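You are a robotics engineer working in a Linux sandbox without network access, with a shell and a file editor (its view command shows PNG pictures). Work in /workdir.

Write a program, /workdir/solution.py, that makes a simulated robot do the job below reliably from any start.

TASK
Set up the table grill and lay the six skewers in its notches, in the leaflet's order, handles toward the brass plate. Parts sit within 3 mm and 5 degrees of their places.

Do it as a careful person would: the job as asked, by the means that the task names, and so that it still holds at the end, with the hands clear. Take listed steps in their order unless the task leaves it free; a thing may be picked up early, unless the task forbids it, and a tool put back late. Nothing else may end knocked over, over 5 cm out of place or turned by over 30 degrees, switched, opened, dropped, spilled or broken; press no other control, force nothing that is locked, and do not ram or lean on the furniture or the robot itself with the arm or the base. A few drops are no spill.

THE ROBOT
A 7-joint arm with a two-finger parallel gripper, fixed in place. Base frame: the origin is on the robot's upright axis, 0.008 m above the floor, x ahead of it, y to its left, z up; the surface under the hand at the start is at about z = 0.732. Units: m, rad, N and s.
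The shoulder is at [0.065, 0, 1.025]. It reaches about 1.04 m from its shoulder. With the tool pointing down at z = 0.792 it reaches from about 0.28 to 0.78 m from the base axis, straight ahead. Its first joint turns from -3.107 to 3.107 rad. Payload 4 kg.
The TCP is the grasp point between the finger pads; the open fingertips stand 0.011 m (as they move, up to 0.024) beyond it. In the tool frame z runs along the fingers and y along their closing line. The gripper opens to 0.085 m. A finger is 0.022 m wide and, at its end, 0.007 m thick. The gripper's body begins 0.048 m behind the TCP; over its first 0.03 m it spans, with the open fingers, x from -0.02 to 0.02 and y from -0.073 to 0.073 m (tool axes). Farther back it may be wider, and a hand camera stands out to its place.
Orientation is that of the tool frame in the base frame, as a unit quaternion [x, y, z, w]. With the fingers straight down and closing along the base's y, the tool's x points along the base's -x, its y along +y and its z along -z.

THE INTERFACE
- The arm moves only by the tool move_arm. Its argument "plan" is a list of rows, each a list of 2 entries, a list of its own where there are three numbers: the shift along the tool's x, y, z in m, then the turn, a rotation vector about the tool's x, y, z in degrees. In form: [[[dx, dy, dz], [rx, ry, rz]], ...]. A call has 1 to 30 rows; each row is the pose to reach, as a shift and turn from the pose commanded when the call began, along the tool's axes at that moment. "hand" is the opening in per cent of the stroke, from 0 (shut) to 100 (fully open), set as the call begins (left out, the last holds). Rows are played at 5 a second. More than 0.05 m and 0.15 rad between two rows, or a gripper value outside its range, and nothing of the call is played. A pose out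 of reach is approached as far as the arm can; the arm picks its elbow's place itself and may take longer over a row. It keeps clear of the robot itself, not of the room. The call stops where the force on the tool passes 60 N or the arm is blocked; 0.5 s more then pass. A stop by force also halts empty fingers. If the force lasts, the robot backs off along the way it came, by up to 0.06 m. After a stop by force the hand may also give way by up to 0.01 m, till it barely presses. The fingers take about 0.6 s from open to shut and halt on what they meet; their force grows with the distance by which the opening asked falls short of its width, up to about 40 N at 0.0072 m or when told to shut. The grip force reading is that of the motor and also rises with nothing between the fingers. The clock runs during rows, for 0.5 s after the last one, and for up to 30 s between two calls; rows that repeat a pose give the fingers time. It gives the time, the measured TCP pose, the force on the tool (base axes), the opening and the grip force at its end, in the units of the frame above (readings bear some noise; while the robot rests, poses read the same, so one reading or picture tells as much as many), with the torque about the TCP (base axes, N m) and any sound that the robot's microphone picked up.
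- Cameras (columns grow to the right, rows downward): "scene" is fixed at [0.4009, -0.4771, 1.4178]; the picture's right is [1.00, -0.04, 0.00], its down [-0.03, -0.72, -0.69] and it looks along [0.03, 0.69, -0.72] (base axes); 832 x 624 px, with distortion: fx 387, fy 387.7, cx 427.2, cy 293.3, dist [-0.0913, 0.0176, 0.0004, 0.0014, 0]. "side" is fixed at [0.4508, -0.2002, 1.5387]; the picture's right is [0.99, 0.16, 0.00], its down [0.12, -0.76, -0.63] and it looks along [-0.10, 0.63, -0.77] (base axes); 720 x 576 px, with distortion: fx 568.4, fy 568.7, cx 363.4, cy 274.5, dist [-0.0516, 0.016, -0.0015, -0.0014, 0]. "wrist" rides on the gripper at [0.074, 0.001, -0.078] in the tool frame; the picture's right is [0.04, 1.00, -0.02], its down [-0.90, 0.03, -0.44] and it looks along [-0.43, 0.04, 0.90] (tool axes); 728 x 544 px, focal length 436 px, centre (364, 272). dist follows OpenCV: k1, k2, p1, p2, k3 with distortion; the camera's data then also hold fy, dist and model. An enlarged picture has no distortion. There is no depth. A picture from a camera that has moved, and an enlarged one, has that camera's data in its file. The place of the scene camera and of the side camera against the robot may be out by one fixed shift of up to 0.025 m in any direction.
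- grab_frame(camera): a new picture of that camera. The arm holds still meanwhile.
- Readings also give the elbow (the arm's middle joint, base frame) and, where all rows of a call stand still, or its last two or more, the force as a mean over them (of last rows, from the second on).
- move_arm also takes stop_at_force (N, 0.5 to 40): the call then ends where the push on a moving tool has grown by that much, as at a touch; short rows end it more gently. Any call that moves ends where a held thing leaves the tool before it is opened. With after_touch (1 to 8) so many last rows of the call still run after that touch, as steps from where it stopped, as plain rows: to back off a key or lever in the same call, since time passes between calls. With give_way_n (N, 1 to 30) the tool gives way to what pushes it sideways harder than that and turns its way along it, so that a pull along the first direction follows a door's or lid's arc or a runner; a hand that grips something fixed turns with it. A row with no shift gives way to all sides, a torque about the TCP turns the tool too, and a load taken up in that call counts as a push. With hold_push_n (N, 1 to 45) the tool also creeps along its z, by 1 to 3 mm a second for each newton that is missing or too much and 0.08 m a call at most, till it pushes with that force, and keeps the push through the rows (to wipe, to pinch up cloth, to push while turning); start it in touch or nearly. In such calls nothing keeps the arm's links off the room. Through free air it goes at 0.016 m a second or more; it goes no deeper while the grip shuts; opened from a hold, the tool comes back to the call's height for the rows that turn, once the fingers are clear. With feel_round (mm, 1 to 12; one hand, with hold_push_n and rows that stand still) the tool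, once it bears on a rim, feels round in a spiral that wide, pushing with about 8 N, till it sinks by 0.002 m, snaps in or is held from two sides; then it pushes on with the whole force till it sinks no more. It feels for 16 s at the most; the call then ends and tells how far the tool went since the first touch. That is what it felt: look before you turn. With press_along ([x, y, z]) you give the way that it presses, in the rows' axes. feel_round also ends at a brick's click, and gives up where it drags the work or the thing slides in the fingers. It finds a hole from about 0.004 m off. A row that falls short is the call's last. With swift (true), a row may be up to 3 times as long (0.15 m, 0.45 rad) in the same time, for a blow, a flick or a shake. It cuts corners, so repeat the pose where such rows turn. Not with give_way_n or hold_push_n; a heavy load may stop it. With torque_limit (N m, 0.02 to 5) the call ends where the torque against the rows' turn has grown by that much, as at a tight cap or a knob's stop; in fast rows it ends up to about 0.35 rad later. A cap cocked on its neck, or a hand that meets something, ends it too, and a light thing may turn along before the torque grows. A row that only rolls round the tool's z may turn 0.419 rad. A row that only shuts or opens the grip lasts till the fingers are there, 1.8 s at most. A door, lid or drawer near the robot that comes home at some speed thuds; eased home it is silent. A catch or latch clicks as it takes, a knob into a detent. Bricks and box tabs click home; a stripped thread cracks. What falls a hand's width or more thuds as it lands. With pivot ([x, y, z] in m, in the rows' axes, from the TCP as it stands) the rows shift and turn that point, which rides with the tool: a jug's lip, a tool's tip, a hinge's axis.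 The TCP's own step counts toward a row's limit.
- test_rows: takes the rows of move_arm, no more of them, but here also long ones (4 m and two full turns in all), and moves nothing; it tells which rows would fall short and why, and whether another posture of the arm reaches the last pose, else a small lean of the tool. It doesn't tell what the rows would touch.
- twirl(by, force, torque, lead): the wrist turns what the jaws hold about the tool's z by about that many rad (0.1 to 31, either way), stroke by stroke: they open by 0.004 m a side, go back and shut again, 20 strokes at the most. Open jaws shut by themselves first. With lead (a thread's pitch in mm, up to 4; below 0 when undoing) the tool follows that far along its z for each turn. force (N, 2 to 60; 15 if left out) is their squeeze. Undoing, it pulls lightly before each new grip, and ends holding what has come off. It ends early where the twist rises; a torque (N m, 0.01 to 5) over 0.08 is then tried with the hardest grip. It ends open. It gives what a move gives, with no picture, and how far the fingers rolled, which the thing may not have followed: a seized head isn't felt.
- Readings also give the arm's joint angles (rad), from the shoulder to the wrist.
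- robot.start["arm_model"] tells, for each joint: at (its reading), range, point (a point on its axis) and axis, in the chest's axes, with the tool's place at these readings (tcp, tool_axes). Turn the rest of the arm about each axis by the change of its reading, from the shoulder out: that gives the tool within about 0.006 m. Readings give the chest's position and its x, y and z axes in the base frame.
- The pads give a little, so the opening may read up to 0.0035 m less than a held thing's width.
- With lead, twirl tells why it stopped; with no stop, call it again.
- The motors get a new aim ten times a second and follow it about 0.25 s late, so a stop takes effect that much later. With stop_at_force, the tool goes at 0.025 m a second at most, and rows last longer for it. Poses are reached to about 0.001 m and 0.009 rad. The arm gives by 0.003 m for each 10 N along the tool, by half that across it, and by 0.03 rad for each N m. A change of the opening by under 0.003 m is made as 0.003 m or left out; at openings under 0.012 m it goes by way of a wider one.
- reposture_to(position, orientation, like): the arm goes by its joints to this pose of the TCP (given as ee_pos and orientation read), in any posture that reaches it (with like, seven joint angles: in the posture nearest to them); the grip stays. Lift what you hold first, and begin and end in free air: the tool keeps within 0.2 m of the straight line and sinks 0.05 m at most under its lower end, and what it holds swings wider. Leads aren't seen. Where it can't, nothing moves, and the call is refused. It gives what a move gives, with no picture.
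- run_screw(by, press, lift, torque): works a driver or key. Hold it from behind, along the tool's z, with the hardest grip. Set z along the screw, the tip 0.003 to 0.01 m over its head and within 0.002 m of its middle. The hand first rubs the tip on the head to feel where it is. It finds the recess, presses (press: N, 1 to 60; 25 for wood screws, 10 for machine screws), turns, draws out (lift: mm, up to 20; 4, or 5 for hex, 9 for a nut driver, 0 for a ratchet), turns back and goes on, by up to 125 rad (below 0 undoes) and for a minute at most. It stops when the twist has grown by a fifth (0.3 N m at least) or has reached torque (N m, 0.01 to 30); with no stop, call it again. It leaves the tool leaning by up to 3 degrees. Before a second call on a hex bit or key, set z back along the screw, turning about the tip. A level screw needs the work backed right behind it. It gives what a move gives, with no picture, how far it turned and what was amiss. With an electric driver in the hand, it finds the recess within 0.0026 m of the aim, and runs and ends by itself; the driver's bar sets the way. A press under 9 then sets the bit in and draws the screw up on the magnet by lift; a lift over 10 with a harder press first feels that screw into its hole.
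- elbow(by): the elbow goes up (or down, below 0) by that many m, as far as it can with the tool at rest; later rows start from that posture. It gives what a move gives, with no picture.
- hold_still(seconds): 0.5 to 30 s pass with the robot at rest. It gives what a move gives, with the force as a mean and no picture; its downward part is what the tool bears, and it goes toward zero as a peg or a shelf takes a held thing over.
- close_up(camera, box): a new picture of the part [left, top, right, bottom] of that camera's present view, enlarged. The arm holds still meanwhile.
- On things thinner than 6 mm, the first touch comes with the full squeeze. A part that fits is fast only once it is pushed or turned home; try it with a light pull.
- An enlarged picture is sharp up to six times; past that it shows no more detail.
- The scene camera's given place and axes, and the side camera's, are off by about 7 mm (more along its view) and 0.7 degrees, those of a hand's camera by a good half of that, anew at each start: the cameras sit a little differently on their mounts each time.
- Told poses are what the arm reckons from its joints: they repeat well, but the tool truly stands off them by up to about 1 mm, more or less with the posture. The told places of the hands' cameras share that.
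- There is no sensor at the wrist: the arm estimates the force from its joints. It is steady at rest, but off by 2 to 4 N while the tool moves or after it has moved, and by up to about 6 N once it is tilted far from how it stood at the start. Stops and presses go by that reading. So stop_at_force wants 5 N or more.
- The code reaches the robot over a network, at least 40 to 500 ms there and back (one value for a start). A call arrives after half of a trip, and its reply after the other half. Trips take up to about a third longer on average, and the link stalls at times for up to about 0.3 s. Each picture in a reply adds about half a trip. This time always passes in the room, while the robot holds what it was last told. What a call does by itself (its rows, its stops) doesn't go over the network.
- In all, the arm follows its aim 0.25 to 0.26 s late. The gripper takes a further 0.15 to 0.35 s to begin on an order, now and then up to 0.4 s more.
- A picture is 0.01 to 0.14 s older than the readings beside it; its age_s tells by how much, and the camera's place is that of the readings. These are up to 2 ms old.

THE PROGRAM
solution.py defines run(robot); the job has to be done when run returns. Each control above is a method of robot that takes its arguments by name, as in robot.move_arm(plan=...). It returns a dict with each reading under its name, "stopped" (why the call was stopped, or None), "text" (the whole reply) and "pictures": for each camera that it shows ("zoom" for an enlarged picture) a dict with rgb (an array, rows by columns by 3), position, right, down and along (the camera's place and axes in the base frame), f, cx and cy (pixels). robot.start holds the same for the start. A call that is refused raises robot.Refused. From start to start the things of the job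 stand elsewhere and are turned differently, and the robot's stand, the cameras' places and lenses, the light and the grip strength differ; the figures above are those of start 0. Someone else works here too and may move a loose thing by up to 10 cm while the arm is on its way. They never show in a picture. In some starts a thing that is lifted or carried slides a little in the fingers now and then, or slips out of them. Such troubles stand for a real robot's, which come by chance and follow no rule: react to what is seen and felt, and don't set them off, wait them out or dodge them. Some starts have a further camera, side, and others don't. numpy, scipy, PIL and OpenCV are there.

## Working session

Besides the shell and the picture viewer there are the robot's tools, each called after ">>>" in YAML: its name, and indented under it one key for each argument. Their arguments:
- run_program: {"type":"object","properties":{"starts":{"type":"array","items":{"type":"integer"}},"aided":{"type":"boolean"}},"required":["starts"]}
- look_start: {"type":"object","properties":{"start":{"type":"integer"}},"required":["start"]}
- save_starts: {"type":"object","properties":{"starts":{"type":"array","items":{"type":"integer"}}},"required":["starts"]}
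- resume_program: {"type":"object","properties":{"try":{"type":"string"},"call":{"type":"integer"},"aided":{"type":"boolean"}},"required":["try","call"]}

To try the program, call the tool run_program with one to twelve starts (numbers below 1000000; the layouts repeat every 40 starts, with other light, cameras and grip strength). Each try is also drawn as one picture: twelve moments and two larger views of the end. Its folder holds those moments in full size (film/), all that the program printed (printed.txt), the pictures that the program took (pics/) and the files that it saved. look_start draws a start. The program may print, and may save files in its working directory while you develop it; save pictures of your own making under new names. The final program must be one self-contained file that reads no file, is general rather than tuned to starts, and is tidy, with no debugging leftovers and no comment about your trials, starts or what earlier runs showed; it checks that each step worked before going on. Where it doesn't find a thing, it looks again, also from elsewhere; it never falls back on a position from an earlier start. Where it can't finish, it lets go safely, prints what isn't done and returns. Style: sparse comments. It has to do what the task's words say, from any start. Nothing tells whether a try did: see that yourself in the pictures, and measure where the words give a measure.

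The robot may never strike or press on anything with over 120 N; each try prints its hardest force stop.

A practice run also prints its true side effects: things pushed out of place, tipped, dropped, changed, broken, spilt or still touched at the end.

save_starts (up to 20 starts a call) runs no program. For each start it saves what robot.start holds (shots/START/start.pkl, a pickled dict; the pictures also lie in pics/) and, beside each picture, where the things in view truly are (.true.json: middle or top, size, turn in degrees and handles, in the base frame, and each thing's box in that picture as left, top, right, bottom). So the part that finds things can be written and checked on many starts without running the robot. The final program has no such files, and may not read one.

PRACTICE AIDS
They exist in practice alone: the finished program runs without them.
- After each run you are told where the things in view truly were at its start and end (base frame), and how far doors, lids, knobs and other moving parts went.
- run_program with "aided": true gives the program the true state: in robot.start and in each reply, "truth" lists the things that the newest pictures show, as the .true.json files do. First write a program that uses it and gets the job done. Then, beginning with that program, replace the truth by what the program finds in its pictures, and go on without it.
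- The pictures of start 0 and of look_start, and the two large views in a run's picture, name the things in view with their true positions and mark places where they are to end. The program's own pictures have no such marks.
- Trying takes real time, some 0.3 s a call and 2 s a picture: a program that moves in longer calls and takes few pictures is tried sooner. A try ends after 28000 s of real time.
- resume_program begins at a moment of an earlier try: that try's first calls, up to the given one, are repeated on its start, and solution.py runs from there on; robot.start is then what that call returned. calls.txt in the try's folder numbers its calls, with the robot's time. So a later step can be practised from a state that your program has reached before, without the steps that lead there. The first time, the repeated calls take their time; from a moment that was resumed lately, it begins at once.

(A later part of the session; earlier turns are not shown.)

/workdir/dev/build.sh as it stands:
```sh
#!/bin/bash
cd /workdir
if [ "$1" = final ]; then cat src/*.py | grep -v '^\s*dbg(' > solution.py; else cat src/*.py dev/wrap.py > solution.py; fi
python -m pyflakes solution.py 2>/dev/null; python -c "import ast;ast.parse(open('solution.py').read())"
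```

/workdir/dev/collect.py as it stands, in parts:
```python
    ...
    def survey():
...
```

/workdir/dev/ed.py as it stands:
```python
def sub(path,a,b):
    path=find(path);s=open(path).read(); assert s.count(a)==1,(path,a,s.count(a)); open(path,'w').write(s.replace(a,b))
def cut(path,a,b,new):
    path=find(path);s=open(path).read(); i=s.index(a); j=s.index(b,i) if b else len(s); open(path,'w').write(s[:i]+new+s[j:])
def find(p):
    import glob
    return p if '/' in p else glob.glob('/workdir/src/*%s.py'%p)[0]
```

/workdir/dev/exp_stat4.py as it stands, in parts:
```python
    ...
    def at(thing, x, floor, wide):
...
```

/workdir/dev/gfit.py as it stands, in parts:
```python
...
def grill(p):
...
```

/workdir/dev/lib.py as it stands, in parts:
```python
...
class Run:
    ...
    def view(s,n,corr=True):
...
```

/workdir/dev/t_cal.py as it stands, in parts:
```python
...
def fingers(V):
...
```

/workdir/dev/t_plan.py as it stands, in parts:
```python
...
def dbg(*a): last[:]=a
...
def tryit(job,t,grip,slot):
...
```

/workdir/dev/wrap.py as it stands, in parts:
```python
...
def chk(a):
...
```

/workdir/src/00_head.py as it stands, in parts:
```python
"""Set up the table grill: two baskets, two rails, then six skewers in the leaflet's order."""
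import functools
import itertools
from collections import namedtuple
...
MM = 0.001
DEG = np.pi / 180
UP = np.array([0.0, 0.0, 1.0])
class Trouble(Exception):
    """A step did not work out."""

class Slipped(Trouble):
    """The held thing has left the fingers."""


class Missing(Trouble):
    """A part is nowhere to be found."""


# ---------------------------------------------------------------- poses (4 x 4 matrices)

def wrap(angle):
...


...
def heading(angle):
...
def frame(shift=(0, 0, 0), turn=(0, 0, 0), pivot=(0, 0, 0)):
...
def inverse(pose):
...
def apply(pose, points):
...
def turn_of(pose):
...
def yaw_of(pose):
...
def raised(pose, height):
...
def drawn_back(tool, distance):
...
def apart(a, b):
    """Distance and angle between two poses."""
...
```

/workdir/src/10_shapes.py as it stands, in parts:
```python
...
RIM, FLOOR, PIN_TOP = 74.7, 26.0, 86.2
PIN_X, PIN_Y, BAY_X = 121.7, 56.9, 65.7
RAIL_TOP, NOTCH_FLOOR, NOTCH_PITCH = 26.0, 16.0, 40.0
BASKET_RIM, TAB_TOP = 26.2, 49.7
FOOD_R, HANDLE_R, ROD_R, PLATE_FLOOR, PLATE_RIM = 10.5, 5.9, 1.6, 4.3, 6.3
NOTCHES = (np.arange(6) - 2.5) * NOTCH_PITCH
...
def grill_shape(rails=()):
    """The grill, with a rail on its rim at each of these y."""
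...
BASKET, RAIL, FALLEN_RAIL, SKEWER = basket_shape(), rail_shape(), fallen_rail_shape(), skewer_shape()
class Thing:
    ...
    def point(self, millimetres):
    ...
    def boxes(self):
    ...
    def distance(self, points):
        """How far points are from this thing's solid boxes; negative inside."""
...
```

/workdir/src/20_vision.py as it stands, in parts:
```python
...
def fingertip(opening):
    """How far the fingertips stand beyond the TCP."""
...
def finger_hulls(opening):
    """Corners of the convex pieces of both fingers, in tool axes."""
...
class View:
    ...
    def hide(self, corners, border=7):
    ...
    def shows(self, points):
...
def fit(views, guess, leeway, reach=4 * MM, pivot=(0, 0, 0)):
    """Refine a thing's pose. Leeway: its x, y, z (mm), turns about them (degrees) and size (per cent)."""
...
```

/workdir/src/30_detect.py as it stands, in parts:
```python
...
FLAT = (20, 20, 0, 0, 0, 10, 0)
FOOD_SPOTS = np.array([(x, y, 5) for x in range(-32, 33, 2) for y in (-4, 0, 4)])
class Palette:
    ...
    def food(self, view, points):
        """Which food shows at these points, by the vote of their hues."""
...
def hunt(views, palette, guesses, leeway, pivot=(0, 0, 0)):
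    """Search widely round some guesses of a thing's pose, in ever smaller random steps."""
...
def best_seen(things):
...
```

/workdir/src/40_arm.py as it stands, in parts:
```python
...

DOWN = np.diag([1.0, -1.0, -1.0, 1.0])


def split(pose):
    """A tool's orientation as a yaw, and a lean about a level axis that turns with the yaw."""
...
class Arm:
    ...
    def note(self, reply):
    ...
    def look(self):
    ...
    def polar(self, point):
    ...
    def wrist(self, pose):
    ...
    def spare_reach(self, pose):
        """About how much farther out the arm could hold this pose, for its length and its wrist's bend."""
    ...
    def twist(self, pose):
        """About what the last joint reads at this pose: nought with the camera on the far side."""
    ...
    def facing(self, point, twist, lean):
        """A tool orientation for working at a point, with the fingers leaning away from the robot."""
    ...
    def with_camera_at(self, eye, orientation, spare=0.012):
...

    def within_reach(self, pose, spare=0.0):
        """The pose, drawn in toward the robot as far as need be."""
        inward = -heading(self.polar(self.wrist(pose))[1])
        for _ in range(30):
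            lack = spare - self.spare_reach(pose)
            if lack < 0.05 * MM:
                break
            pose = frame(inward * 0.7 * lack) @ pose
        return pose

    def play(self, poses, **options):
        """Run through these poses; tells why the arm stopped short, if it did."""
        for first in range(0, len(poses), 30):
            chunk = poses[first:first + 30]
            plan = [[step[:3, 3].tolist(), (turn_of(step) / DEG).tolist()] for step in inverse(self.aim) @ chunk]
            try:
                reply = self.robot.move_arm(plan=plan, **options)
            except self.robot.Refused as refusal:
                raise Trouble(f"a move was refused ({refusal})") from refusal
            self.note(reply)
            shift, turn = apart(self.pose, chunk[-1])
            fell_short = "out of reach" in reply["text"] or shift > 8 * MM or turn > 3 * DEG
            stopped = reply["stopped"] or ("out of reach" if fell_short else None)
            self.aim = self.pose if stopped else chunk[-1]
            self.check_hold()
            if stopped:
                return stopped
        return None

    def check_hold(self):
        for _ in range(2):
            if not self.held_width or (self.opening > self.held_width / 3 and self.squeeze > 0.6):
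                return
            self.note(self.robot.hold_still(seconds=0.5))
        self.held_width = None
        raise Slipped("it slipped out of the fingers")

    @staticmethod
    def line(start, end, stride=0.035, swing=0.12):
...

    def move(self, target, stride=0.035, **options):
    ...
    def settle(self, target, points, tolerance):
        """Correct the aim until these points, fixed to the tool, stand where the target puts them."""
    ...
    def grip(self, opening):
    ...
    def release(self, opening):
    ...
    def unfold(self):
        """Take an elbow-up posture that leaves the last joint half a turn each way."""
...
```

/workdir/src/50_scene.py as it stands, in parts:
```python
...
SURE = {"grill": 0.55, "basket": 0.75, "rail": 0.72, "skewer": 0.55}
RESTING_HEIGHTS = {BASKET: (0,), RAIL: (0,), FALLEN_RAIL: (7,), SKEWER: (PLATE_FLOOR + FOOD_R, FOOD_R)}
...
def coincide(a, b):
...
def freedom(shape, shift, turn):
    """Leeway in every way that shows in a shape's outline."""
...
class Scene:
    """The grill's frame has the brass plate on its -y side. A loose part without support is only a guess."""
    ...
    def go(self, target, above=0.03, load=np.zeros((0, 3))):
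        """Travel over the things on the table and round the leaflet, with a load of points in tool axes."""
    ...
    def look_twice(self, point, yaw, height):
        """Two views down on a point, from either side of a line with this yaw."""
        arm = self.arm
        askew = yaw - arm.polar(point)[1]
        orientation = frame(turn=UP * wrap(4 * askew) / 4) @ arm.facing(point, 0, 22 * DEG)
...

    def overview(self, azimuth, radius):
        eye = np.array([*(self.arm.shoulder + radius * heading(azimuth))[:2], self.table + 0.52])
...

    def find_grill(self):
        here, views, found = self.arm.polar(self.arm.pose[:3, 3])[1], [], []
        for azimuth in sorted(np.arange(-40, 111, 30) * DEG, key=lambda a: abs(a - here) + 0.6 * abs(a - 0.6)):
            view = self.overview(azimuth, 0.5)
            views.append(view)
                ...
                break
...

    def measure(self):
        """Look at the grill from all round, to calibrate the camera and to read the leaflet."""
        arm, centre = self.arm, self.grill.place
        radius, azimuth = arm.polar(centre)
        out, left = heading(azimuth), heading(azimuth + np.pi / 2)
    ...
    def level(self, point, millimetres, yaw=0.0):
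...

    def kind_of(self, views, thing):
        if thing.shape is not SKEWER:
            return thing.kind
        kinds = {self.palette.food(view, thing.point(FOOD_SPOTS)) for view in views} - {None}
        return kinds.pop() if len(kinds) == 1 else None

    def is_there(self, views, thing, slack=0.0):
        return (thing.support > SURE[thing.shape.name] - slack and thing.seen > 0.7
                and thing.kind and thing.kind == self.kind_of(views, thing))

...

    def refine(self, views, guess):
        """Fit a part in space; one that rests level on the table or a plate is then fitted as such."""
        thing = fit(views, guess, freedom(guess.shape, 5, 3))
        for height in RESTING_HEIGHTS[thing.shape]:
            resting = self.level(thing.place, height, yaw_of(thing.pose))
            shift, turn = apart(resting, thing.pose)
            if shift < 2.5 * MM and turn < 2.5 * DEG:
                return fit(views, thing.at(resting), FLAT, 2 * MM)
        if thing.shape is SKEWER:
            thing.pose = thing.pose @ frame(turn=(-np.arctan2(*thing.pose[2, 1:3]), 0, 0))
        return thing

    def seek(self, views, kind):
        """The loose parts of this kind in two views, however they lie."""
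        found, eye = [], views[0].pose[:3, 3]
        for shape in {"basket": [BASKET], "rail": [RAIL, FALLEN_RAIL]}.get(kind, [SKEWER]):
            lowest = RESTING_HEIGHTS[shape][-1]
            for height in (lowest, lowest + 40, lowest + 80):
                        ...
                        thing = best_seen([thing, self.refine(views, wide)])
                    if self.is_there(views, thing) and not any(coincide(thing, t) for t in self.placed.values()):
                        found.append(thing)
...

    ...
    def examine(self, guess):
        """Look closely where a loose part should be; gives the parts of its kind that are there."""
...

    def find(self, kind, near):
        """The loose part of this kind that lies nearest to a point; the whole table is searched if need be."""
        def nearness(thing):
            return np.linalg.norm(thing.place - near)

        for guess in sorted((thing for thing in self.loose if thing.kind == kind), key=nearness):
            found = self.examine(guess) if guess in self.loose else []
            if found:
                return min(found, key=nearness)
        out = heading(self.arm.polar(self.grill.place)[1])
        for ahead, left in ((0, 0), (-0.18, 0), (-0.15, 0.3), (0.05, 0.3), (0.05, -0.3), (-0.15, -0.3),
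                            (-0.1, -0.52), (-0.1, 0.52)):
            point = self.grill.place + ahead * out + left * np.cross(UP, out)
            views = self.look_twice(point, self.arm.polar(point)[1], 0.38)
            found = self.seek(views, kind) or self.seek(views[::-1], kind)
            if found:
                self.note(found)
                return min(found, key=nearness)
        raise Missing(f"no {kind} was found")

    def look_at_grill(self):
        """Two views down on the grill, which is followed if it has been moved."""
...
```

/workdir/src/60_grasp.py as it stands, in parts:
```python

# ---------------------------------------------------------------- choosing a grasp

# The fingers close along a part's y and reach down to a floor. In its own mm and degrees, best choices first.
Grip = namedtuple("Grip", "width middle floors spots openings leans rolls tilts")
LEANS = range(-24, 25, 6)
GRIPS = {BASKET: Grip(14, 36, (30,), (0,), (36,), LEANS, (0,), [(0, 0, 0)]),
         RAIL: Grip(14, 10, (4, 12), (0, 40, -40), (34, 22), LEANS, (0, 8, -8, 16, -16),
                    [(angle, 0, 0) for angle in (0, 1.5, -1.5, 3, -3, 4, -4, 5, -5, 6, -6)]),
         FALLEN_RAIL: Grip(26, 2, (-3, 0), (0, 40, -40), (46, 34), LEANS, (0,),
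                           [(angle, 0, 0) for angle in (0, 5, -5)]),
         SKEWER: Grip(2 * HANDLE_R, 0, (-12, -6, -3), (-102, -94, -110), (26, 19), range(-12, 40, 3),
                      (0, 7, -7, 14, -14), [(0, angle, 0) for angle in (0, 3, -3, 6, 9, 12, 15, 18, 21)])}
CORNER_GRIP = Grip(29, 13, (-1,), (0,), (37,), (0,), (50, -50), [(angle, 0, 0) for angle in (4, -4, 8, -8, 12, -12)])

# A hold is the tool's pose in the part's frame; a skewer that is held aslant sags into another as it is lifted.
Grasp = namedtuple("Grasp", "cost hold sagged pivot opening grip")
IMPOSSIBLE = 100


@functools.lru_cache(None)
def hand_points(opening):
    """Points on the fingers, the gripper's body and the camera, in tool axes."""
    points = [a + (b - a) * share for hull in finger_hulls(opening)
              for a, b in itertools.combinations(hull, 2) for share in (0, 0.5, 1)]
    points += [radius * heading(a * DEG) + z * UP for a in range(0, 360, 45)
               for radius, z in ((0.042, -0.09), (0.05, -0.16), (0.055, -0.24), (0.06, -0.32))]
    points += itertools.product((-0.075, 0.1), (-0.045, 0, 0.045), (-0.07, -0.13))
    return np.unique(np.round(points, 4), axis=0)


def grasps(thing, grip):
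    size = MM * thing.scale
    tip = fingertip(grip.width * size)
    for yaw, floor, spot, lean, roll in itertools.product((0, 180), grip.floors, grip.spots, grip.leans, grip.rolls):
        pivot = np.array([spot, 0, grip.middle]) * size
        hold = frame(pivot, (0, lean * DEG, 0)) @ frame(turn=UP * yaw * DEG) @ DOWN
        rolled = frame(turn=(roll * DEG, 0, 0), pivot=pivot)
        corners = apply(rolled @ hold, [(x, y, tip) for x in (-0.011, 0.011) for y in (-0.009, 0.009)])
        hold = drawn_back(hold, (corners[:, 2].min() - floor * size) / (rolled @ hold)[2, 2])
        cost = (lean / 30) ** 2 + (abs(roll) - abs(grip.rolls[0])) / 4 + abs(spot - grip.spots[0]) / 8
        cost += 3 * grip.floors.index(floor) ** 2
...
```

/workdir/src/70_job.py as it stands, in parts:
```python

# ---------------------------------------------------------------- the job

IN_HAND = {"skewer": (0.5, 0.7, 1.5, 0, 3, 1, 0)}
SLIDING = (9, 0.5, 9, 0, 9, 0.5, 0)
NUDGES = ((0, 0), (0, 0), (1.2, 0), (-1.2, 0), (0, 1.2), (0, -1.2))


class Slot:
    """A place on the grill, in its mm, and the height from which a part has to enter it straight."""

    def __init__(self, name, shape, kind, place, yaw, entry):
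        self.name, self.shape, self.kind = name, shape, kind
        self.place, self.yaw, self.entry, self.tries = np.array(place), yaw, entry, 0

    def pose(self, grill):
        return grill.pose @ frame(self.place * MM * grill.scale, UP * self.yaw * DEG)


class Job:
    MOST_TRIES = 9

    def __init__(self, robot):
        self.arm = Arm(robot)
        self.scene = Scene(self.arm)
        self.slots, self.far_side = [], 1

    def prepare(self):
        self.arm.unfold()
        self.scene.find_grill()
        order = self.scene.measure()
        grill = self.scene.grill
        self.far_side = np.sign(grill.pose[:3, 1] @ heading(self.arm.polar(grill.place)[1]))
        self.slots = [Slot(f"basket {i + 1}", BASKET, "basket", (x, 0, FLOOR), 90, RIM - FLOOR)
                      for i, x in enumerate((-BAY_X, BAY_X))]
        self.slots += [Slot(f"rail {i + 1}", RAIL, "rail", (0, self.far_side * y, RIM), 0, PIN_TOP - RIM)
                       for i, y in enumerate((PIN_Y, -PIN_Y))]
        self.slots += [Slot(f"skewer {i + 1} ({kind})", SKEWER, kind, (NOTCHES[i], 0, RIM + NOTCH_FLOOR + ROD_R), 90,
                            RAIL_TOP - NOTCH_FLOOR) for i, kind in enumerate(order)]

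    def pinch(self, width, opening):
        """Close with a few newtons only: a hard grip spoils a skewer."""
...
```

```bash
cd /workdir && python - <<'EOF'
exec(open('dev/ed.py').read())
# ---- arm
cut('arm','    def within_reach(','    def play(','''    def within_reach(self, pose, spare=0.0):
        """The pose, shifted toward the robot or away from it as far as need be."""
        inward = -heading(self.polar(self.wrist(pose))[1])
        for _ in range(30):
            too_far = spare - self.spare_reach(pose)
            too_near = spare + FOLDED - np.linalg.norm(self.wrist(pose) - self.shoulder)
            if max(too_far, too_near) < 0.05 * MM:
                break
            pose = frame(inward * (-too_near if too_near > 0 else 0.7 * too_far)) @ pose
        return pose

''')
sub('arm','DOWN = np.diag([1.0, -1.0, -1.0, 1.0])\n','DOWN = np.diag([1.0, -1.0, -1.0, 1.0])\nFOLDED = 0.255\n')
cut('arm','    def check_hold(','    @staticmethod','''    def feels(self, width, readings):
        """Whether the fingers press on something of about this width."""
        for _ in range(readings):
            if self.opening > width / 3 and self.squeeze > 0.45:
                return True
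            self.note(self.robot.hold_still(seconds=0.5))
        return False

''')
sub('arm','''            self.check_hold()
''','''            if self.held_width and not self.feels(self.held_width, 6):
                self.held_width = None
                raise Trouble("it slipped out of the fingers")
''')
sub('head','''class Slipped(Trouble):
    """The held thing has left the fingers."""


''','')
sub('head','import functools\n','import contextlib\nimport functools\n')
# ---- scene
cut('scene','        askew = yaw - arm.polar(point)[1]','    def overview(','''        radius, azimuth = arm.polar(point)
        lean = np.interp(radius, (0.32, 0.46), (0, 22 * DEG))
        orientation = frame(turn=UP * wrap(4 * (yaw - azimuth)) / 4) @ arm.facing(point, 0, lean)
        sight = (orientation @ arm.mount)[:3, 2]
        middle = arm.with_camera_at(point + height * sight / sight[2], orientation)
        tools = [frame(side * 0.06 * heading(yaw + np.pi / 2)) @ middle for side in (1, -1)]
        shift = max(((arm.within_reach(tool, 0.012) - tool)[:3, 3] for tool in tools), key=np.linalg.norm)
        return [self.look(frame(shift) @ tool) for tool in sorted(tools, key=lambda t: apart(t, arm.pose)[0])]

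''')
cut('scene','    def kind_of(','    def is_there(','''    def kind_of(self, views, thing):
        if thing.shape is not SKEWER:
            return thing.kind
        spots = thing.point(FOOD_SPOTS)
        kinds = {self.palette.food(view, spots) for view in views if view.shows(spots).mean() > 0.3}
        return kinds.pop() if len(kinds) == 1 else None

''')
cut('scene','    def refine(','    def seek(','''    def refine(self, views, guess):
        """Fit a part as resting level on the table or a plate or, where that fits clearly worse, freely in space."""
        free = fit(views, guess, freedom(guess.shape, 5, 3))
        rests = [self.level(free.place, height, yaw_of(free.pose)) for height in RESTING_HEIGHTS[free.shape]]
        rest = best_seen(fit(views, free.at(pose), FLAT) for pose in rests if apart(pose, free.pose)[0] < 0.02)
        if rest and rest.support > free.support - 0.06:
            return rest
        if free.shape is SKEWER:
            free.pose = free.pose @ frame(turn=(-np.arctan2(*free.pose[2, 1:3]), 0, 0))
        return free

    def has_room(self, thing):
        """Whether a part could lie there, on the table and outside the grill's walls and the placed parts."""
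        return (np.vstack(thing.boxes())[:, 2].min() > self.table - 6 * MM and self.grill.distance(thing.place) > -3 * MM
                and not any(coincide(thing, other) for other in self.placed.values()))

''')
sub('scene','if self.is_there(views, thing) and not any(coincide(thing, t) for t in self.placed.values()):','if self.is_there(views, thing) and self.has_room(thing):')
sub('scene','''    def measure(self):
        """Look at the grill from all round, to calibrate the camera and to read the leaflet."""
        arm, centre = self.arm, self.grill.place
''','''    def survey(self):
        """Find and measure the grill, looking again from elsewhere if need be; gives the leaflet's order."""
        for shift in ((0, 0, 0), (0.02, 0.02, 0.04), (-0.03, -0.03, 0.02)):
            try:
                self.find_grill(shift[2])
                return self.measure(np.array(shift))
            except Trouble as trouble:
                print(f"Looking again: {trouble}.")
        raise Trouble("the grill and its leaflet could not be made out")

    def measure(self, shift):
        """Look at the grill from all round, to calibrate the camera and to read the leaflet."""
        arm, centre = self.arm, self.grill.place + shift
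''')
sub('scene','''    def find_grill(self):''','''    def find_grill(self, shift):''')
sub('scene','view = self.overview(azimuth, 0.5)','view = self.overview(azimuth + 5 * shift, 0.5 - shift)')
open('src/60_grasp.py','w').write('''

# ---------------------------------------------------------------- choosing a grasp

def either_way(*amounts):
    return [0] + [side * amount for amount in amounts for side in (1, -1)]


# The fingers close along a part's y and reach down to a floor. In its own mm and degrees, best choices first.
Grip = namedtuple("Grip", "width middle floors spots plays leans rolls tilts")
LEANS = range(-24, 25, 6)
GRIPS = {BASKET: Grip(14, 36, (30,), (0,), (22,), LEANS, (0,), [(0, 0, 0)]),
         RAIL: Grip(14, 10, (4, 12), either_way(40), (20, 8), LEANS, either_way(8, 16),
                    [(angle, 0, 0) for angle in either_way(1.5, 3, 4, 5, 6)]),
         FALLEN_RAIL: Grip(26, 2, (-3, 0), either_way(40), (20, 8), LEANS, (0,),
                           [(angle, 0, 0) for angle in either_way(5)]),
         SKEWER: Grip(2 * FOOD_R, 0, (-7.5, -4), (-12, 0, -24, 12), (8, 4.5), range(-42, 43, 6), either_way(7, 14),
                      [(0, angle, 0) for angle in either_way(3, 6)])}
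CORNER_GRIP = Grip(29, 13, (-1,), (0,), (9,), (0,), (50, -50), [(angle, 0, 0) for angle in either_way(4, 8, 12)[1:]])
HANDLE_GRIP = Grip(2 * HANDLE_R, 0, (-6, -3), (-92, -110), (12, 7), range(-36, 37, 6), either_way(7, 14), [])

# The tool's pose in the part's frame: as the fingers close, and once the part has lined up with their pads.
Grasp = namedtuple("Grasp", "cost hold settled pivot width opening grip")
IMPOSSIBLE, CRAMPED = 100, 30


@functools.lru_cache(None)
def hand_points(opening):
    """Points on the fingers, the gripper's body and the camera, in tool axes."""
    points = [a + (b - a) * share for hull in finger_hulls(opening)
              for a, b in itertools.combinations(hull, 2) for share in (0, 0.5, 1)]
    points += [radius * heading(a * DEG) + z * UP for a in range(0, 360, 45)
               for radius, z in ((0.042, -0.09), (0.05, -0.16), (0.055, -0.24), (0.06, -0.32))]
    points += itertools.product((-0.075, 0.1), (-0.045, 0, 0.045), (-0.07, -0.13))
    return np.unique(np.round(points, 4), axis=0)


def grasps(thing, grip):
    size = MM * thing.scale
    width = grip.width * size
    for yaw, floor, spot, lean, roll in itertools.product((0, 180), grip.floors, grip.spots, grip.leans, grip.rolls):
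        pivot = np.array([spot, 0, grip.middle]) * size
        hold = frame(pivot, (0, lean * DEG, 0)) @ frame(turn=UP * yaw * DEG) @ DOWN
        rolled = frame(turn=(roll * DEG, 0, 0), pivot=pivot)
        corners = apply(rolled @ hold, [(x, y, fingertip(width)) for x in (-0.011, 0.011)
                                        for y in (-width / 2 - 2 * MM, width / 2 + 2 * MM)])
        hold = drawn_back(hold, (corners[:, 2].min() - floor * size) / (rolled @ hold)[2, 2])
        cost = (lean / 30) ** 2 + (abs(roll) - abs(grip.rolls[0])) / 4 + abs(spot - grip.spots[0]) / 8
        cost += 3 * grip.floors.index(floor)
        for narrowed, play in enumerate(grip.plays):
            yield Grasp(cost + narrowed, rolled @ hold, rolled @ hold if grip is CORNER_GRIP else hold,
                        pivot, width, width + play * MM, grip)


def strain(arm, tool):
    """What a tool pose costs for want of reach and of play in the wrist, and for its slant."""
    spare = min(arm.spare_reach(tool), np.linalg.norm(arm.wrist(tool) - arm.shoulder) - FOLDED)
    if spare < 0:
        return IMPOSSIBLE
    return (np.interp(spare, (0, 0.004, 0.02), (5, 1.5, 0)) + 8 * (1 + tool[2, 2])
            + np.interp(abs(arm.twist(tool)) / DEG, (0, 160, 172, 180), (0, 0.3, 3, 8)))


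def crowding(tool, opening, obstacles):
    """What a tool pose costs for want of room."""
    points = apply(tool, hand_points(opening))
    room = min(thing.distance(points).min() for thing in obstacles)
    return np.interp(room, (-0.006, -0.002, 0, 0.002, 0.006), (IMPOSSIBLE, CRAMPED, 10, 4, 0))


def choose_tilt(arm, grasp, goal, entry, obstacles):
    """The cost of setting a part down at a goal, and the tool's pose for it: tilted a little where reach is short."""
    best = IMPOSSIBLE, None
    for tilt in grasp.grip.tilts:
        tool = goal @ frame(turn=np.multiply(tilt, DEG), pivot=grasp.pivot) @ grasp.settled
        cost = np.linalg.norm(tilt) * (0.4 if grasp.grip is CORNER_GRIP else 3)
        if cost < best[0]:
            cost += strain(arm, raised(tool, entry + 4 * MM))
        if cost < best[0]:
            cost += crowding(tool, grasp.opening, obstacles)
        if cost < best[0]:
            best = cost, tool
    return best


def choose_grasp(scene, thing, grip, goals=(), entry=0.0):
    """The best grasp, if any, for taking a part and setting it down at one of some goals, and that goal."""
    arm, obstacles = scene.arm, scene.obstacles(but=thing)
    ground = np.clip(np.vstack(thing.boxes())[:, 2].min() + MM, scene.table, scene.table + PLATE_RIM * MM * scene.scale)
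    options = [(grasp.cost + max(strain(arm, drawn_back(thing.pose @ grasp.hold, back)) for back in (0, 0.01)), grasp)
               for grasp in grasps(thing, grip)]
    least, best = IMPOSSIBLE, (None, None)
    for cost, grasp in sorted(options, key=lambda option: option[0]):
        tool = thing.pose @ grasp.hold
        if cost >= least or apply(tool, hand_points(grasp.opening))[:, 2].min() < ground - MM:
            continue
        cost += crowding(tool, grasp.opening, obstacles)
        for goal in goals or [None]:
            total = cost + (choose_tilt(arm, grasp, goal, entry, obstacles)[0] if goals and cost < least else 0)
            if total < least:
                least, best = total, (grasp._replace(cost=total), goal)
    dbg('grasp', *(['cost %.1f yaw %d' % (least, round(split(best[0].hold)[0] / DEG)), (np.arcsin(best[0].hold[:2, 2]) / DEG).round(), (best[0].hold[:3, 3] * 1e3).round(), round(best[0].opening * 1e3)] if best[0] else []))
    return best
''')
EOF
cat dev/t_plan.py
```

```text
__name__='x';exec(open('dev/lay.py').read())
class R: pass
last=[]
def dbg(*a): last[:]=a
def setup(i):
    r=R();r.start=pickle.load(open('shots/%d/start.pkl'%i,'rb'));job=Job(r);sc=job.scene;arm=job.arm
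    T=layout(i);g=[t for t in T if t['name']=='table grill'][0];k=g['size'][0]/0.3;sc.table=g['foot_top_z'][0];sc.scale=k
    th=truth_things(T,k)
    for t in th: t.support=1
    sc.grill=[t for t in th if t.shape is GRILL][0];sc.loose=[t for t in th if t.shape is not GRILL]
    az=arm.polar(sc.grill.place)[1]
    sc.leaflet=Thing(LEAFLET,frame(sc.grill.place+0.2*heading(az)+0.14*UP,UP*(az-np.pi/2))@frame(turn=(60*DEG,0,0))@frame((0.135,-0.082,0)),0.41)
    arm.unfold=sc.find_grill=lambda:None;sc.measure=lambda:['mince','chicken','pepper']*2
    job.prepare();return job
def tryit(job,t,grip,slot):
    sc=job.scene;goal=slot.pose(sc.grill);e=slot.entry*MM*sc.scale
    try: g=choose_grasp(sc,t,grip,goal,e)
    except Trouble: return 'FAIL'
    if float(last[0].split()[2])>17:
        for P in (t.pose@g.hold,goal@choose_seat(job.arm,g,t.shape,goal,e,sc.obstacles(t))[1]@g.sagged):
            o=min(sc.obstacles(t),key=lambda o:o.distance(apply(P,hand_points(g.opening))).min());d=o.distance(apply(P,hand_points(g.opening)))
            print('    ',slot.name,o.kind,'%.1f'%(d.min()*1e3),hand_points(g.opening)[d.argmin()],'strain %.1f'%strain(job.arm,P))
    c,seat=choose_seat(job.arm,g,t.shape,goal,e,sc.obstacles(t))
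    return '%s:%.0f/%.0f/%.0f'%(t.kind[0],float(last[0].split()[2]),np.arcsin(-g.hold[0,2])/DEG,np.arccos(min(1,seat[2,2]))/DEG)
for i in map(int,sys.argv[1:]) if sys.argv[1:] else range(40):
    job=setup(i);sc=job.scene;out=[];t0=time.time()
    for t in sc.loose:
        if t.shape is SKEWER and t.pose[:3,0]@t.place>0: t.pose=t.pose@frame(turn=UP*np.pi,pivot=(-0.0255*sc.scale,0,0))
    for slot in job.slots:
        t=min((t for t in sc.loose if t.kind==slot.kind),key=lambda t:np.linalg.norm(t.place-slot.pose(sc.grill)[:3,3]))
        if slot.name=='rail 2':
            lying = Slot("tabs", FALLEN_RAIL, "rail", (0, 0, FLOOR + TAB_TOP + 7), 90 - 90 * -job.far_side, 5)
            u=Thing(RAIL,lying.pose(sc.grill)@frame((0, -13 * MM * sc.scale, 0), (-np.pi / 2, 0, 0)),sc.scale)
            out.append('['+tryit(job,u,CORNER_GRIP,Slot("tabs", RAIL, "rail", (0, 0, FLOOR + TAB_TOP), 0, 5))+']')
        out.append(tryit(job,t,GRIPS[t.shape],slot));sc.loose.remove(t);sc.placed[slot]=t.at(slot.pose(sc.grill))
    print(i,'%.0fs'%(time.time()-t0),' '.join(o for o in out if 'FAIL' in o or int(o.split(':')[1].split('/')[0])>13))
```

```bash
cd /workdir && python - <<'EOF'
exec(open('dev/ed.py').read())
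sub('grasp','Grip(29, 13, (-1,)','Grip(29, 13, (-6.5,)')
old=open('src/70_job.py').read()
open('src/65_transfer.py','w').write('''

# ---------------------------------------------------------------- moving one part

PINCH = {"mince": 0.9, "chicken": 1.3, "pepper": 1.3}
IN_HAND = {"skewer": (0.5, 0.5, 1, 0, 1, 0.7, 0), "basket": (3, 1, 2, 0.3, 3, 1, 0), "rail": (3, 1, 3, 0.3, 3, 1, 0)}
SLIDING = (9, 0.5, 9, 0, 9, 0.5, 0)
NUDGES = ((0, 0), (0, 0), (1.2, 0), (-1.2, 0), (0, 1.2), (0, -1.2))


class Transfer:
    """Once taken, the held part has its pose in tool axes. The goal is in the grill's frame."""

    def __init__(self, scene, thing, grasp, goal=None, entry=0.0):
        self.scene, self.arm, self.thing, self.grasp = scene, scene.arm, thing, grasp
        self.goal, self.entry, self.held = goal, entry, None

    def still_there(self):
        seen = fit([self.arm.look()], self.thing, (1, 1, 0, 0, 0, 0.5, 0), 3 * MM)
        dbg('still there', chk(seen))
        if seen.support < 0.4:
            raise Trouble("it is no longer where it was seen")

    def approach(self):
        arm, target = self.arm, self.thing.pose @ self.grasp.hold
        arm.grip(self.grasp.opening)
        self.scene.go(arm.within_reach(drawn_back(target, 0.04)))
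        self.still_there()
        if arm.move(target, 4 * MM, stop_at_force=7) and apart(arm.pose, target)[0] > 2.5 * MM:
            raise Trouble("the fingers met something")
        self.still_there()

    def pinch(self):
        """Food bears a few newtons only, so the fingers close just far enough to touch it."""
        for less in np.arange(PINCH[self.thing.kind], 5, 0.5):
            self.arm.grip(self.grasp.width - less * MM)
            dbg('pinch', less, self.arm.opening, self.arm.squeeze)
            if self.arm.feels(self.grasp.width, 3):
                return
            self.arm.release(self.grasp.opening)
        raise Trouble("the fingers closed on nothing")

    def take(self):
        arm, thing, grasp = self.arm, self.thing, self.grasp
        self.approach()
        if thing.shape is SKEWER:
            self.pinch()
        else:
            arm.grip(0)
        off = (inverse(arm.pose) @ thing.pose @ grasp.hold)[:3, 3]
        dbg('width', arm.opening, arm.squeeze, (off * 1e3).round(1))
        if abs(arm.opening - grasp.width) > 5 * MM:
            raise Trouble("the fingers did not close on it")
        arm.held_width, self.held = arm.opening, thing.at(frame(off * [1, 0, 1]) @ inverse(grasp.settled))

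    def inspect(self):
        """See how the part sits in the fingers now; gives the view with the part blanked out."""
        view, pivot, name = self.arm.look(), self.grasp.pivot, self.held.shape.name
        guess = self.held.at(view.tool @ self.held.pose)
        seen = fit([view], guess, IN_HAND[name], 2.5 * MM, pivot)
        if seen.support < SURE[name]:
            slid = hunt([view], self.scene.palette, [guess], SLIDING, pivot)
            dbg('SLID?', round(seen.support, 2), round(slid.support, 2))
            if slid.support > seen.support + 0.12:
                seen = slid
        dbg('in hand', (apply(inverse(guess.pose) @ seen.pose, pivot) * 1e3 - pivot * 1e3).round(1), (turn_of(inverse(guess.pose) @ seen.pose) / DEG).round(1), chk(seen), self.arm.squeeze)
        if seen.support > 0.4:
            self.held = seen.at(inverse(view.tool) @ seen.pose)
        for box in seen.boxes():
            view.hide(box)
        return view

    def seated(self):
        """The tool's pose that seats the part as it is held now."""
        grasp = self.grasp._replace(settled=inverse(self.held.pose))
        tool = choose_tilt(self.arm, grasp, self.scene.grill.pose @ self.goal, self.entry, self.scene.obstacles())[1]
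        if tool is None:
            raise Trouble("it cannot be set down as it is held")
        return tool

    def ends(self):
        return self.held.point([(x, 0, 0) for x in self.held.shape.solids[0, :, 0] / MM])

    def bring(self):
        """Carry the part over the grill, and check both there."""
        arm, scene = self.arm, self.scene
        arm.move(arm.within_reach(raised(arm.aim, 0.03)), 0.01)
        hover, load = raised(self.seated(), self.entry + 0.07), np.vstack(self.held.boxes())
        if self.grasp.grip is GRIPS[RAIL]:
            hover[:3, 3] += (scene.grill.place - hover[:3, 3] + 0.07 * hover[:3, 0]) * [1, 1, 0] + 0.02 * UP
        hanging = max(-(load @ tool[2, :3]).min() for tool in (arm.pose, hover))
        scene.go(arm.within_reach(hover), hanging, load)
        grill = fit([self.inspect()], scene.grill, (1, 1, 0, 0, 0, 0.4, 0), 2 * MM)
        dbg('check grill', chk(grill))
        if grill.seen > 0.1 and grill.support < 0.4:
            raise Trouble("the grill is no longer where it was seen")
        if grill.seen > 0.35:
            scene.grill = grill

    def lower(self, nudge):
        """Lower the part into its place; tells whether it went all the way."""
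        arm, entry = self.arm, self.entry
        arm.move(arm.within_reach(raised(self.seated(), entry + 0.03)), 0.025)
        arm.move(arm.within_reach(raised(self.seated(), entry + 0.008)), 0.012)
        self.inspect()
        target = frame(self.scene.grill.pose[:3, :2] @ nudge * MM) @ self.seated()
        above, due = arm.within_reach(raised(target, entry + 3 * MM)), apply(target, self.ends())
        arm.move(above, 0.006)
        arm.settle(above, self.ends(), 0.5 * MM)
        arm.move(raised(arm.aim, -entry - 3.5 * MM), 2.5 * MM, stop_at_force=8)
        dbg('down', ((apply(arm.pose, self.ends()) - due) @ self.scene.grill.pose[:3, :3] * 1e3).round(1).tolist(), 'slant %.0f' % (np.arccos(-target[2, 2]) / DEG))
        if self.grasp.grip is GRIPS[RAIL]:
            self.inspect()
        dbg('gap %.1f' % ((apply(arm.pose, self.ends()) - due)[:, 2].max() * 1e3))
        if (apply(arm.pose, self.ends()) - due)[:, 2].max() < 5 * MM:
            return True
        arm.move(arm.within_reach(raised(arm.aim, entry + 0.008)), 0.006)
        return False

    def put_back(self):
        arm, target = self.arm, self.thing.pose @ inverse(self.held.pose)
        self.scene.go(arm.within_reach(raised(target, 0.06)), 0.08)
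        arm.move(arm.within_reach(raised(target, 0.03)))
        arm.move(target, 3 * MM, stop_at_force=8)

    def let_go(self):
        self.arm.release(self.grasp.opening)
        self.arm.move(self.arm.within_reach(drawn_back(self.arm.aim, 0.035)), 0.012)

    def carry(self):
        """Whatever happens, the hand ends empty and the part's likely whereabouts are noted."""
        scene, thing = self.scene, self.thing
        try:
            self.take()
            scene.loose.remove(thing)
            self.bring()
            if not any(self.lower(nudge) for nudge in NUDGES):
                raise Trouble("it did not go into its place")
            scene.note([thing.at(scene.grill.pose @ self.goal)])
        except Trouble:
            if self.arm.held_width:
                scene.note([thing])
                self.put_back()
            elif self.held:
                last = self.arm.pose @ self.held.pose
                below = scene.level(last[:3, 3], RESTING_HEIGHTS[thing.shape][0], yaw_of(last))
                scene.loose.append(Thing(thing.shape, below, thing.scale, kind=thing.kind))
            raise
        finally:
            self.let_go()

    def slide(self, distance):
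        """Shift the part sideways where it lies, with the fingers loosely round it."""
        shift = frame(heading(yaw_of(self.thing.pose) + np.pi / 2) * distance)
        try:
            self.approach()
            self.arm.grip(self.grasp.width + 2 * MM)
            self.arm.move(self.arm.within_reach(shift @ self.arm.aim), 3 * MM, stop_at_force=6)
            self.thing.pose = shift @ self.thing.pose
        finally:
            self.let_go()
''')
open('src/70_job.py','w').write('''

# ---------------------------------------------------------------- the job

SEATED = {BASKET: (4, 4, 3, 2, 2, 2, 0), RAIL: (4, 4, 4, 0, 2, 2, 0), SKEWER: (4, 4, 0, 0, 0, 2, 0)}


class Slot:
    """A place on the grill, in its mm, and the height from which a part has to enter it straight."""

    def __init__(self, name, shape, kind, place, yaw, entry):
        self.name, self.shape, self.kind = name, shape, kind
        self.place, self.yaw, self.entry, self.tries = np.array(place), yaw, entry, 0

    def due(self, grill):
        pose = grill.pose @ frame(self.place * MM * grill.scale, UP * self.yaw * DEG)
        return Thing(self.shape, pose, grill.scale, kind=self.kind)


class Job:
    MOST_TRIES = 10

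    def __init__(self, robot):
        self.arm = Arm(robot)
        self.scene = Scene(self.arm)
        self.slots, self.far_side = [], 1

    def prepare(self):
        self.arm.unfold()
        order, grill = self.scene.survey(), self.scene.grill
        self.far_side = np.sign(grill.pose[:3, 1] @ heading(self.arm.polar(grill.place)[1]))
        self.slots = [Slot(f"basket {i + 1}", BASKET, "basket", (x, 0, FLOOR), 90, RIM - FLOOR)
                      for i, x in enumerate((-BAY_X, BAY_X))]
        self.slots += [Slot(f"rail {i + 1}", RAIL, "rail", (0, self.far_side * y, RIM), 0, PIN_TOP - RIM)
                       for i, y in enumerate((PIN_Y, -PIN_Y))]
        self.slots += [Slot(f"skewer {i + 1} ({kind})", SKEWER, kind, (NOTCHES[i], 0, RIM + NOTCH_FLOOR + ROD_R), 90,
                            RAIL_TOP - NOTCH_FLOOR) for i, kind in enumerate(order)]

    def make_room(self, thing):
        """Slide a skewer by its handle away from what lies against its food; tells whether that can be done."""
        scene, obstacles = self.scene, self.scene.obstacles(but=thing)

        def room(shift):
            points = thing.point([(x, shift, 0) for x in range(-120, 80, 10)])
            return min(other.distance(points).min() for other in obstacles)

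        shifts = [side * far for side in (1, -1) for far in (10, 15, 20, 25, 30)
                  if min(room(side * near) for near in range(5, far + 1, 5)) > room(0)]
        grasp = choose_grasp(scene, thing, HANDLE_GRIP)[0]
        if not shifts or not grasp or thing.place[2] > scene.table + 0.025:
            return False
        Transfer(scene, thing, grasp).slide(max(shifts, key=room) * MM)
        return True

    def stage(self, thing, slot):
        """The grip and place for a part's next move: a fallen rail is laid on the baskets' tabs and stood up there."""
        if thing.shape is not FALLEN_RAIL:
            return GRIPS[thing.shape], slot
        lying = Slot("tabs", FALLEN_RAIL, "rail", (0, 0, FLOOR + TAB_TOP + 7), 90 + 90 * self.far_side, 5)
        shift, turn = apart(thing.pose, lying.due(self.scene.grill).pose)
        if shift > 10 * MM or turn > 10 * DEG:
            return GRIPS[FALLEN_RAIL], lying
        thing.shape, thing.pose = RAIL, thing.pose @ frame((0, -13 * MM * thing.scale, 0), (-np.pi / 2, 0, 0))
        return CORNER_GRIP, Slot("tabs", RAIL, "rail", (0, 0, FLOOR + TAB_TOP), 0, 5)

    def fill(self, slot):
        """Make one move toward filling a slot."""
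        scene = self.scene
        for thing in scene.find(slot.kind, slot.due(scene.grill).place):
            dbg('==', slot.name, 'FALLEN' * (thing.shape is FALLEN_RAIL), chk(thing))
            grip, place = self.stage(thing, slot)
            due, entry = place.due(scene.grill).pose, place.entry * MM * scene.scale
            goals = [due @ frame(turn=UP * turn * DEG) for turn in range(0, 360, thing.shape.turns)]
            grasp, goal = choose_grasp(scene, thing, grip, goals, entry)
            cramped = not grasp or grasp.cost > CRAMPED and slot.tries < 4
            if thing.shape is SKEWER and cramped and self.make_room(thing):
                return
            if grasp:
                Transfer(scene, thing, grasp, inverse(scene.grill.pose) @ goal, entry).carry()
                return
        slot.tries += self.MOST_TRIES // 2
        raise Trouble("no such part was found that the hand can take")

    def expect_rails(self):
        """Give the grill's shape the rails that have been set on it."""
        scene = self.scene
        scene.grill.shape = grill_shape([
            slot.place[1] for slot in self.slots if slot.shape is RAIL
            and (slot in scene.placed or any(coincide(thing, slot.due(scene.grill)) for thing in scene.loose))])

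    def review(self, shape):
        """Look which of the slots for this shape hold their parts true."""
        scene = self.scene
        self.expect_rails()
        views = scene.look_at_grill()
        scene.placed = {slot: slot.due(scene.grill) for slot in scene.placed}
        for slot in (slot for slot in self.slots if slot.shape is shape and slot.tries):
            due = slot.due(scene.grill)
            part = fit(views, due, SEATED[shape])
            error, there = inverse(due.pose) @ part.pose, scene.is_there(views, part, 0.1)
            limit = 2.7 if slot in scene.placed or slot.tries > 2 else 2.0
            dbg('review', slot.name, (error[:3, 3] * 1e3).round(1), (turn_of(error) / DEG).round(1), chk(part))
            if (there and np.hypot(*error[:2, 3]) < limit * MM and abs(error[2, 3]) < 4 * MM
                    and np.linalg.norm(turn_of(error)) < (1.5 if shape is RAIL else 3.5) * DEG):
                scene.placed[slot] = due
                scene.loose = [thing for thing in scene.loose if not coincide(thing, due)]
            elif scene.placed.pop(slot, None) or there:
                dbg('NOT IN PLACE', slot.name)
                scene.note([part if there else due])

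    def open_slots(self):
        return [slot for slot in self.slots if slot not in self.scene.placed]

    def work(self):
        for shape in (BASKET, RAIL, SKEWER):
            while todo := [s for s in self.open_slots() if s.shape is shape and s.tries < self.MOST_TRIES]:
                slot = todo[0]
                slot.tries += 1
                try:
                    self.fill(slot)
                except Trouble as trouble:
                    print(f"{slot.name}: {trouble}.")
                    dbg('TROUBLE', trouble)
                self.review(shape)
            if any(slot.shape is shape for slot in self.open_slots()):
                raise Trouble(f"not every {shape.name} could be placed")


def run(robot):
    job = Job(robot)
    try:
        job.prepare()
        job.work()
        print("The grill is set up and the six skewers lie in its notches.")
    except Trouble as trouble:
        undone = ", ".join(slot.name for slot in job.open_slots()) if job.slots else "the whole job"
        print(f"Stopped: {trouble}. Not done: {undone or 'the last check'}.")
    with contextlib.suppress(Trouble):
        job.arm.move(job.arm.within_reach(raised(job.arm.aim, 0.06)))
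''')
cut('scene','    def find(self, kind','    def look_at_grill(','''    def find(self, kind, near):
        """Yield the loose parts of this kind, the nearest to a point first; then search the whole table for more."""
        def nearness(thing):
            return np.linalg.norm(thing.place - near) * bool(thing.support)

        for guess in sorted((thing for thing in self.loose if thing.kind == kind), key=nearness):
            if guess in self.loose:
                yield from sorted(self.examine(guess), key=nearness)
        out = heading(self.arm.polar(self.grill.place)[1])
        for ahead, left in ((0, 0), (-0.18, 0), (-0.15, 0.3), (0.05, 0.3), (0.05, -0.3), (-0.15, -0.3),
                            (-0.1, -0.52), (-0.1, 0.52)):
            point = self.grill.place + ahead * out + left * np.cross(UP, out)
            views = self.look_twice(point, self.arm.polar(point)[1], 0.38)
            found = self.seek(views, kind) or self.seek(views[::-1], kind)
            self.note(found)
            yield from sorted(found, key=nearness)

''')
sub('head','''class Missing(Trouble):
    """A part is nowhere to be found."""


''','')
s=open('dev/t_plan.py').read()
s=s.replace("arm.unfold=sc.find_grill=lambda:None;sc.measure=","arm.unfold=lambda:None;sc.survey=")
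a=s.index('def tryit');b=s.index('for i in map')
s=s[:a]+'''def tryit(job,t,grip,slot):
    sc=job.scene;due=slot.due(sc.grill).pose;e=slot.entry*MM*sc.scale
    g,goal=choose_grasp(sc,t,grip,[due@frame(turn=UP*a*DEG) for a in range(0,360,t.shape.turns)],e)
    if not g: return 'FAIL'
    tool=choose_tilt(job.arm,g,goal,e,sc.obstacles(t))[1]
    if g.cost>17:
        for P in (t.pose@g.hold,tool):
            o=min(sc.obstacles(t),key=lambda o:o.distance(apply(P,hand_points(g.opening))).min());d=o.distance(apply(P,hand_points(g.opening)))
            print('    ',slot.name,o.kind,'%.1f'%(d.min()*1e3),hand_points(g.opening)[d.argmin()],'strain %.1f'%strain(job.arm,P))
    allg.append((t.kind,g.cost,np.arcsin(-g.hold[0,2])/DEG,(g.opening-g.width)*1e3,g.pivot[0]*1e3,np.arcsin(g.hold[1,2])/DEG))
    return '%s:%.0f/%.0f/%.0f'%(t.kind[0],g.cost,np.arcsin(-g.hold[0,2])/DEG,np.arccos(min(1,(tool@inverse(g.settled))[2,2]))/DEG)
allg=[]
'''+s[b:].replace('slot.pose(sc.grill)','slot.due(sc.grill).pose').replace('lying.pose(sc.grill)','lying.due(sc.grill).pose')
s=s.replace("if t.shape is SKEWER and t.pose","if os.environ.get('FLIP') and t.shape is SKEWER and t.pose")
s=s.replace("    print(i,'%.0fs'","    if any('FAIL' in o or int(o.split(':')[1].split('/')[0])>13 for o in out): print(i,'%.0fs'")
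s+='''A=np.array([g[1:] for g in allg if g[0] in PINCH]);print(np.percentile(A,[0,10,50,90,100],axis=0).round(1).T)
'''
open('dev/t_plan.py','w').write(s)
EOF
dev/build.sh; time python dev/t_plan.py
```

```text
     skewer 1 (mince) pepper 1.1 [-0.012   0.0253  0.0045] strain 4.4
     skewer 1 (mince) grill 13.3 [0.012  0.0218 0.025 ] strain 1.2
14 6s m:26/-6/3
17 8s r:14/-0/4
18 9s r:14/-0/4
[[  0.    1.4   3.6   5.1  26.1]
 [-12.   -6.   -0.    6.   12. ]
 [  4.5   4.5   8.    8.    8. ]
 [-24.1 -12.  -11.4 -11.1  12.1]
 [-14.    0.    0.    0.   13.9]]
real	4m9.816s
user	4m8.418s
sys	0m0.194s
```

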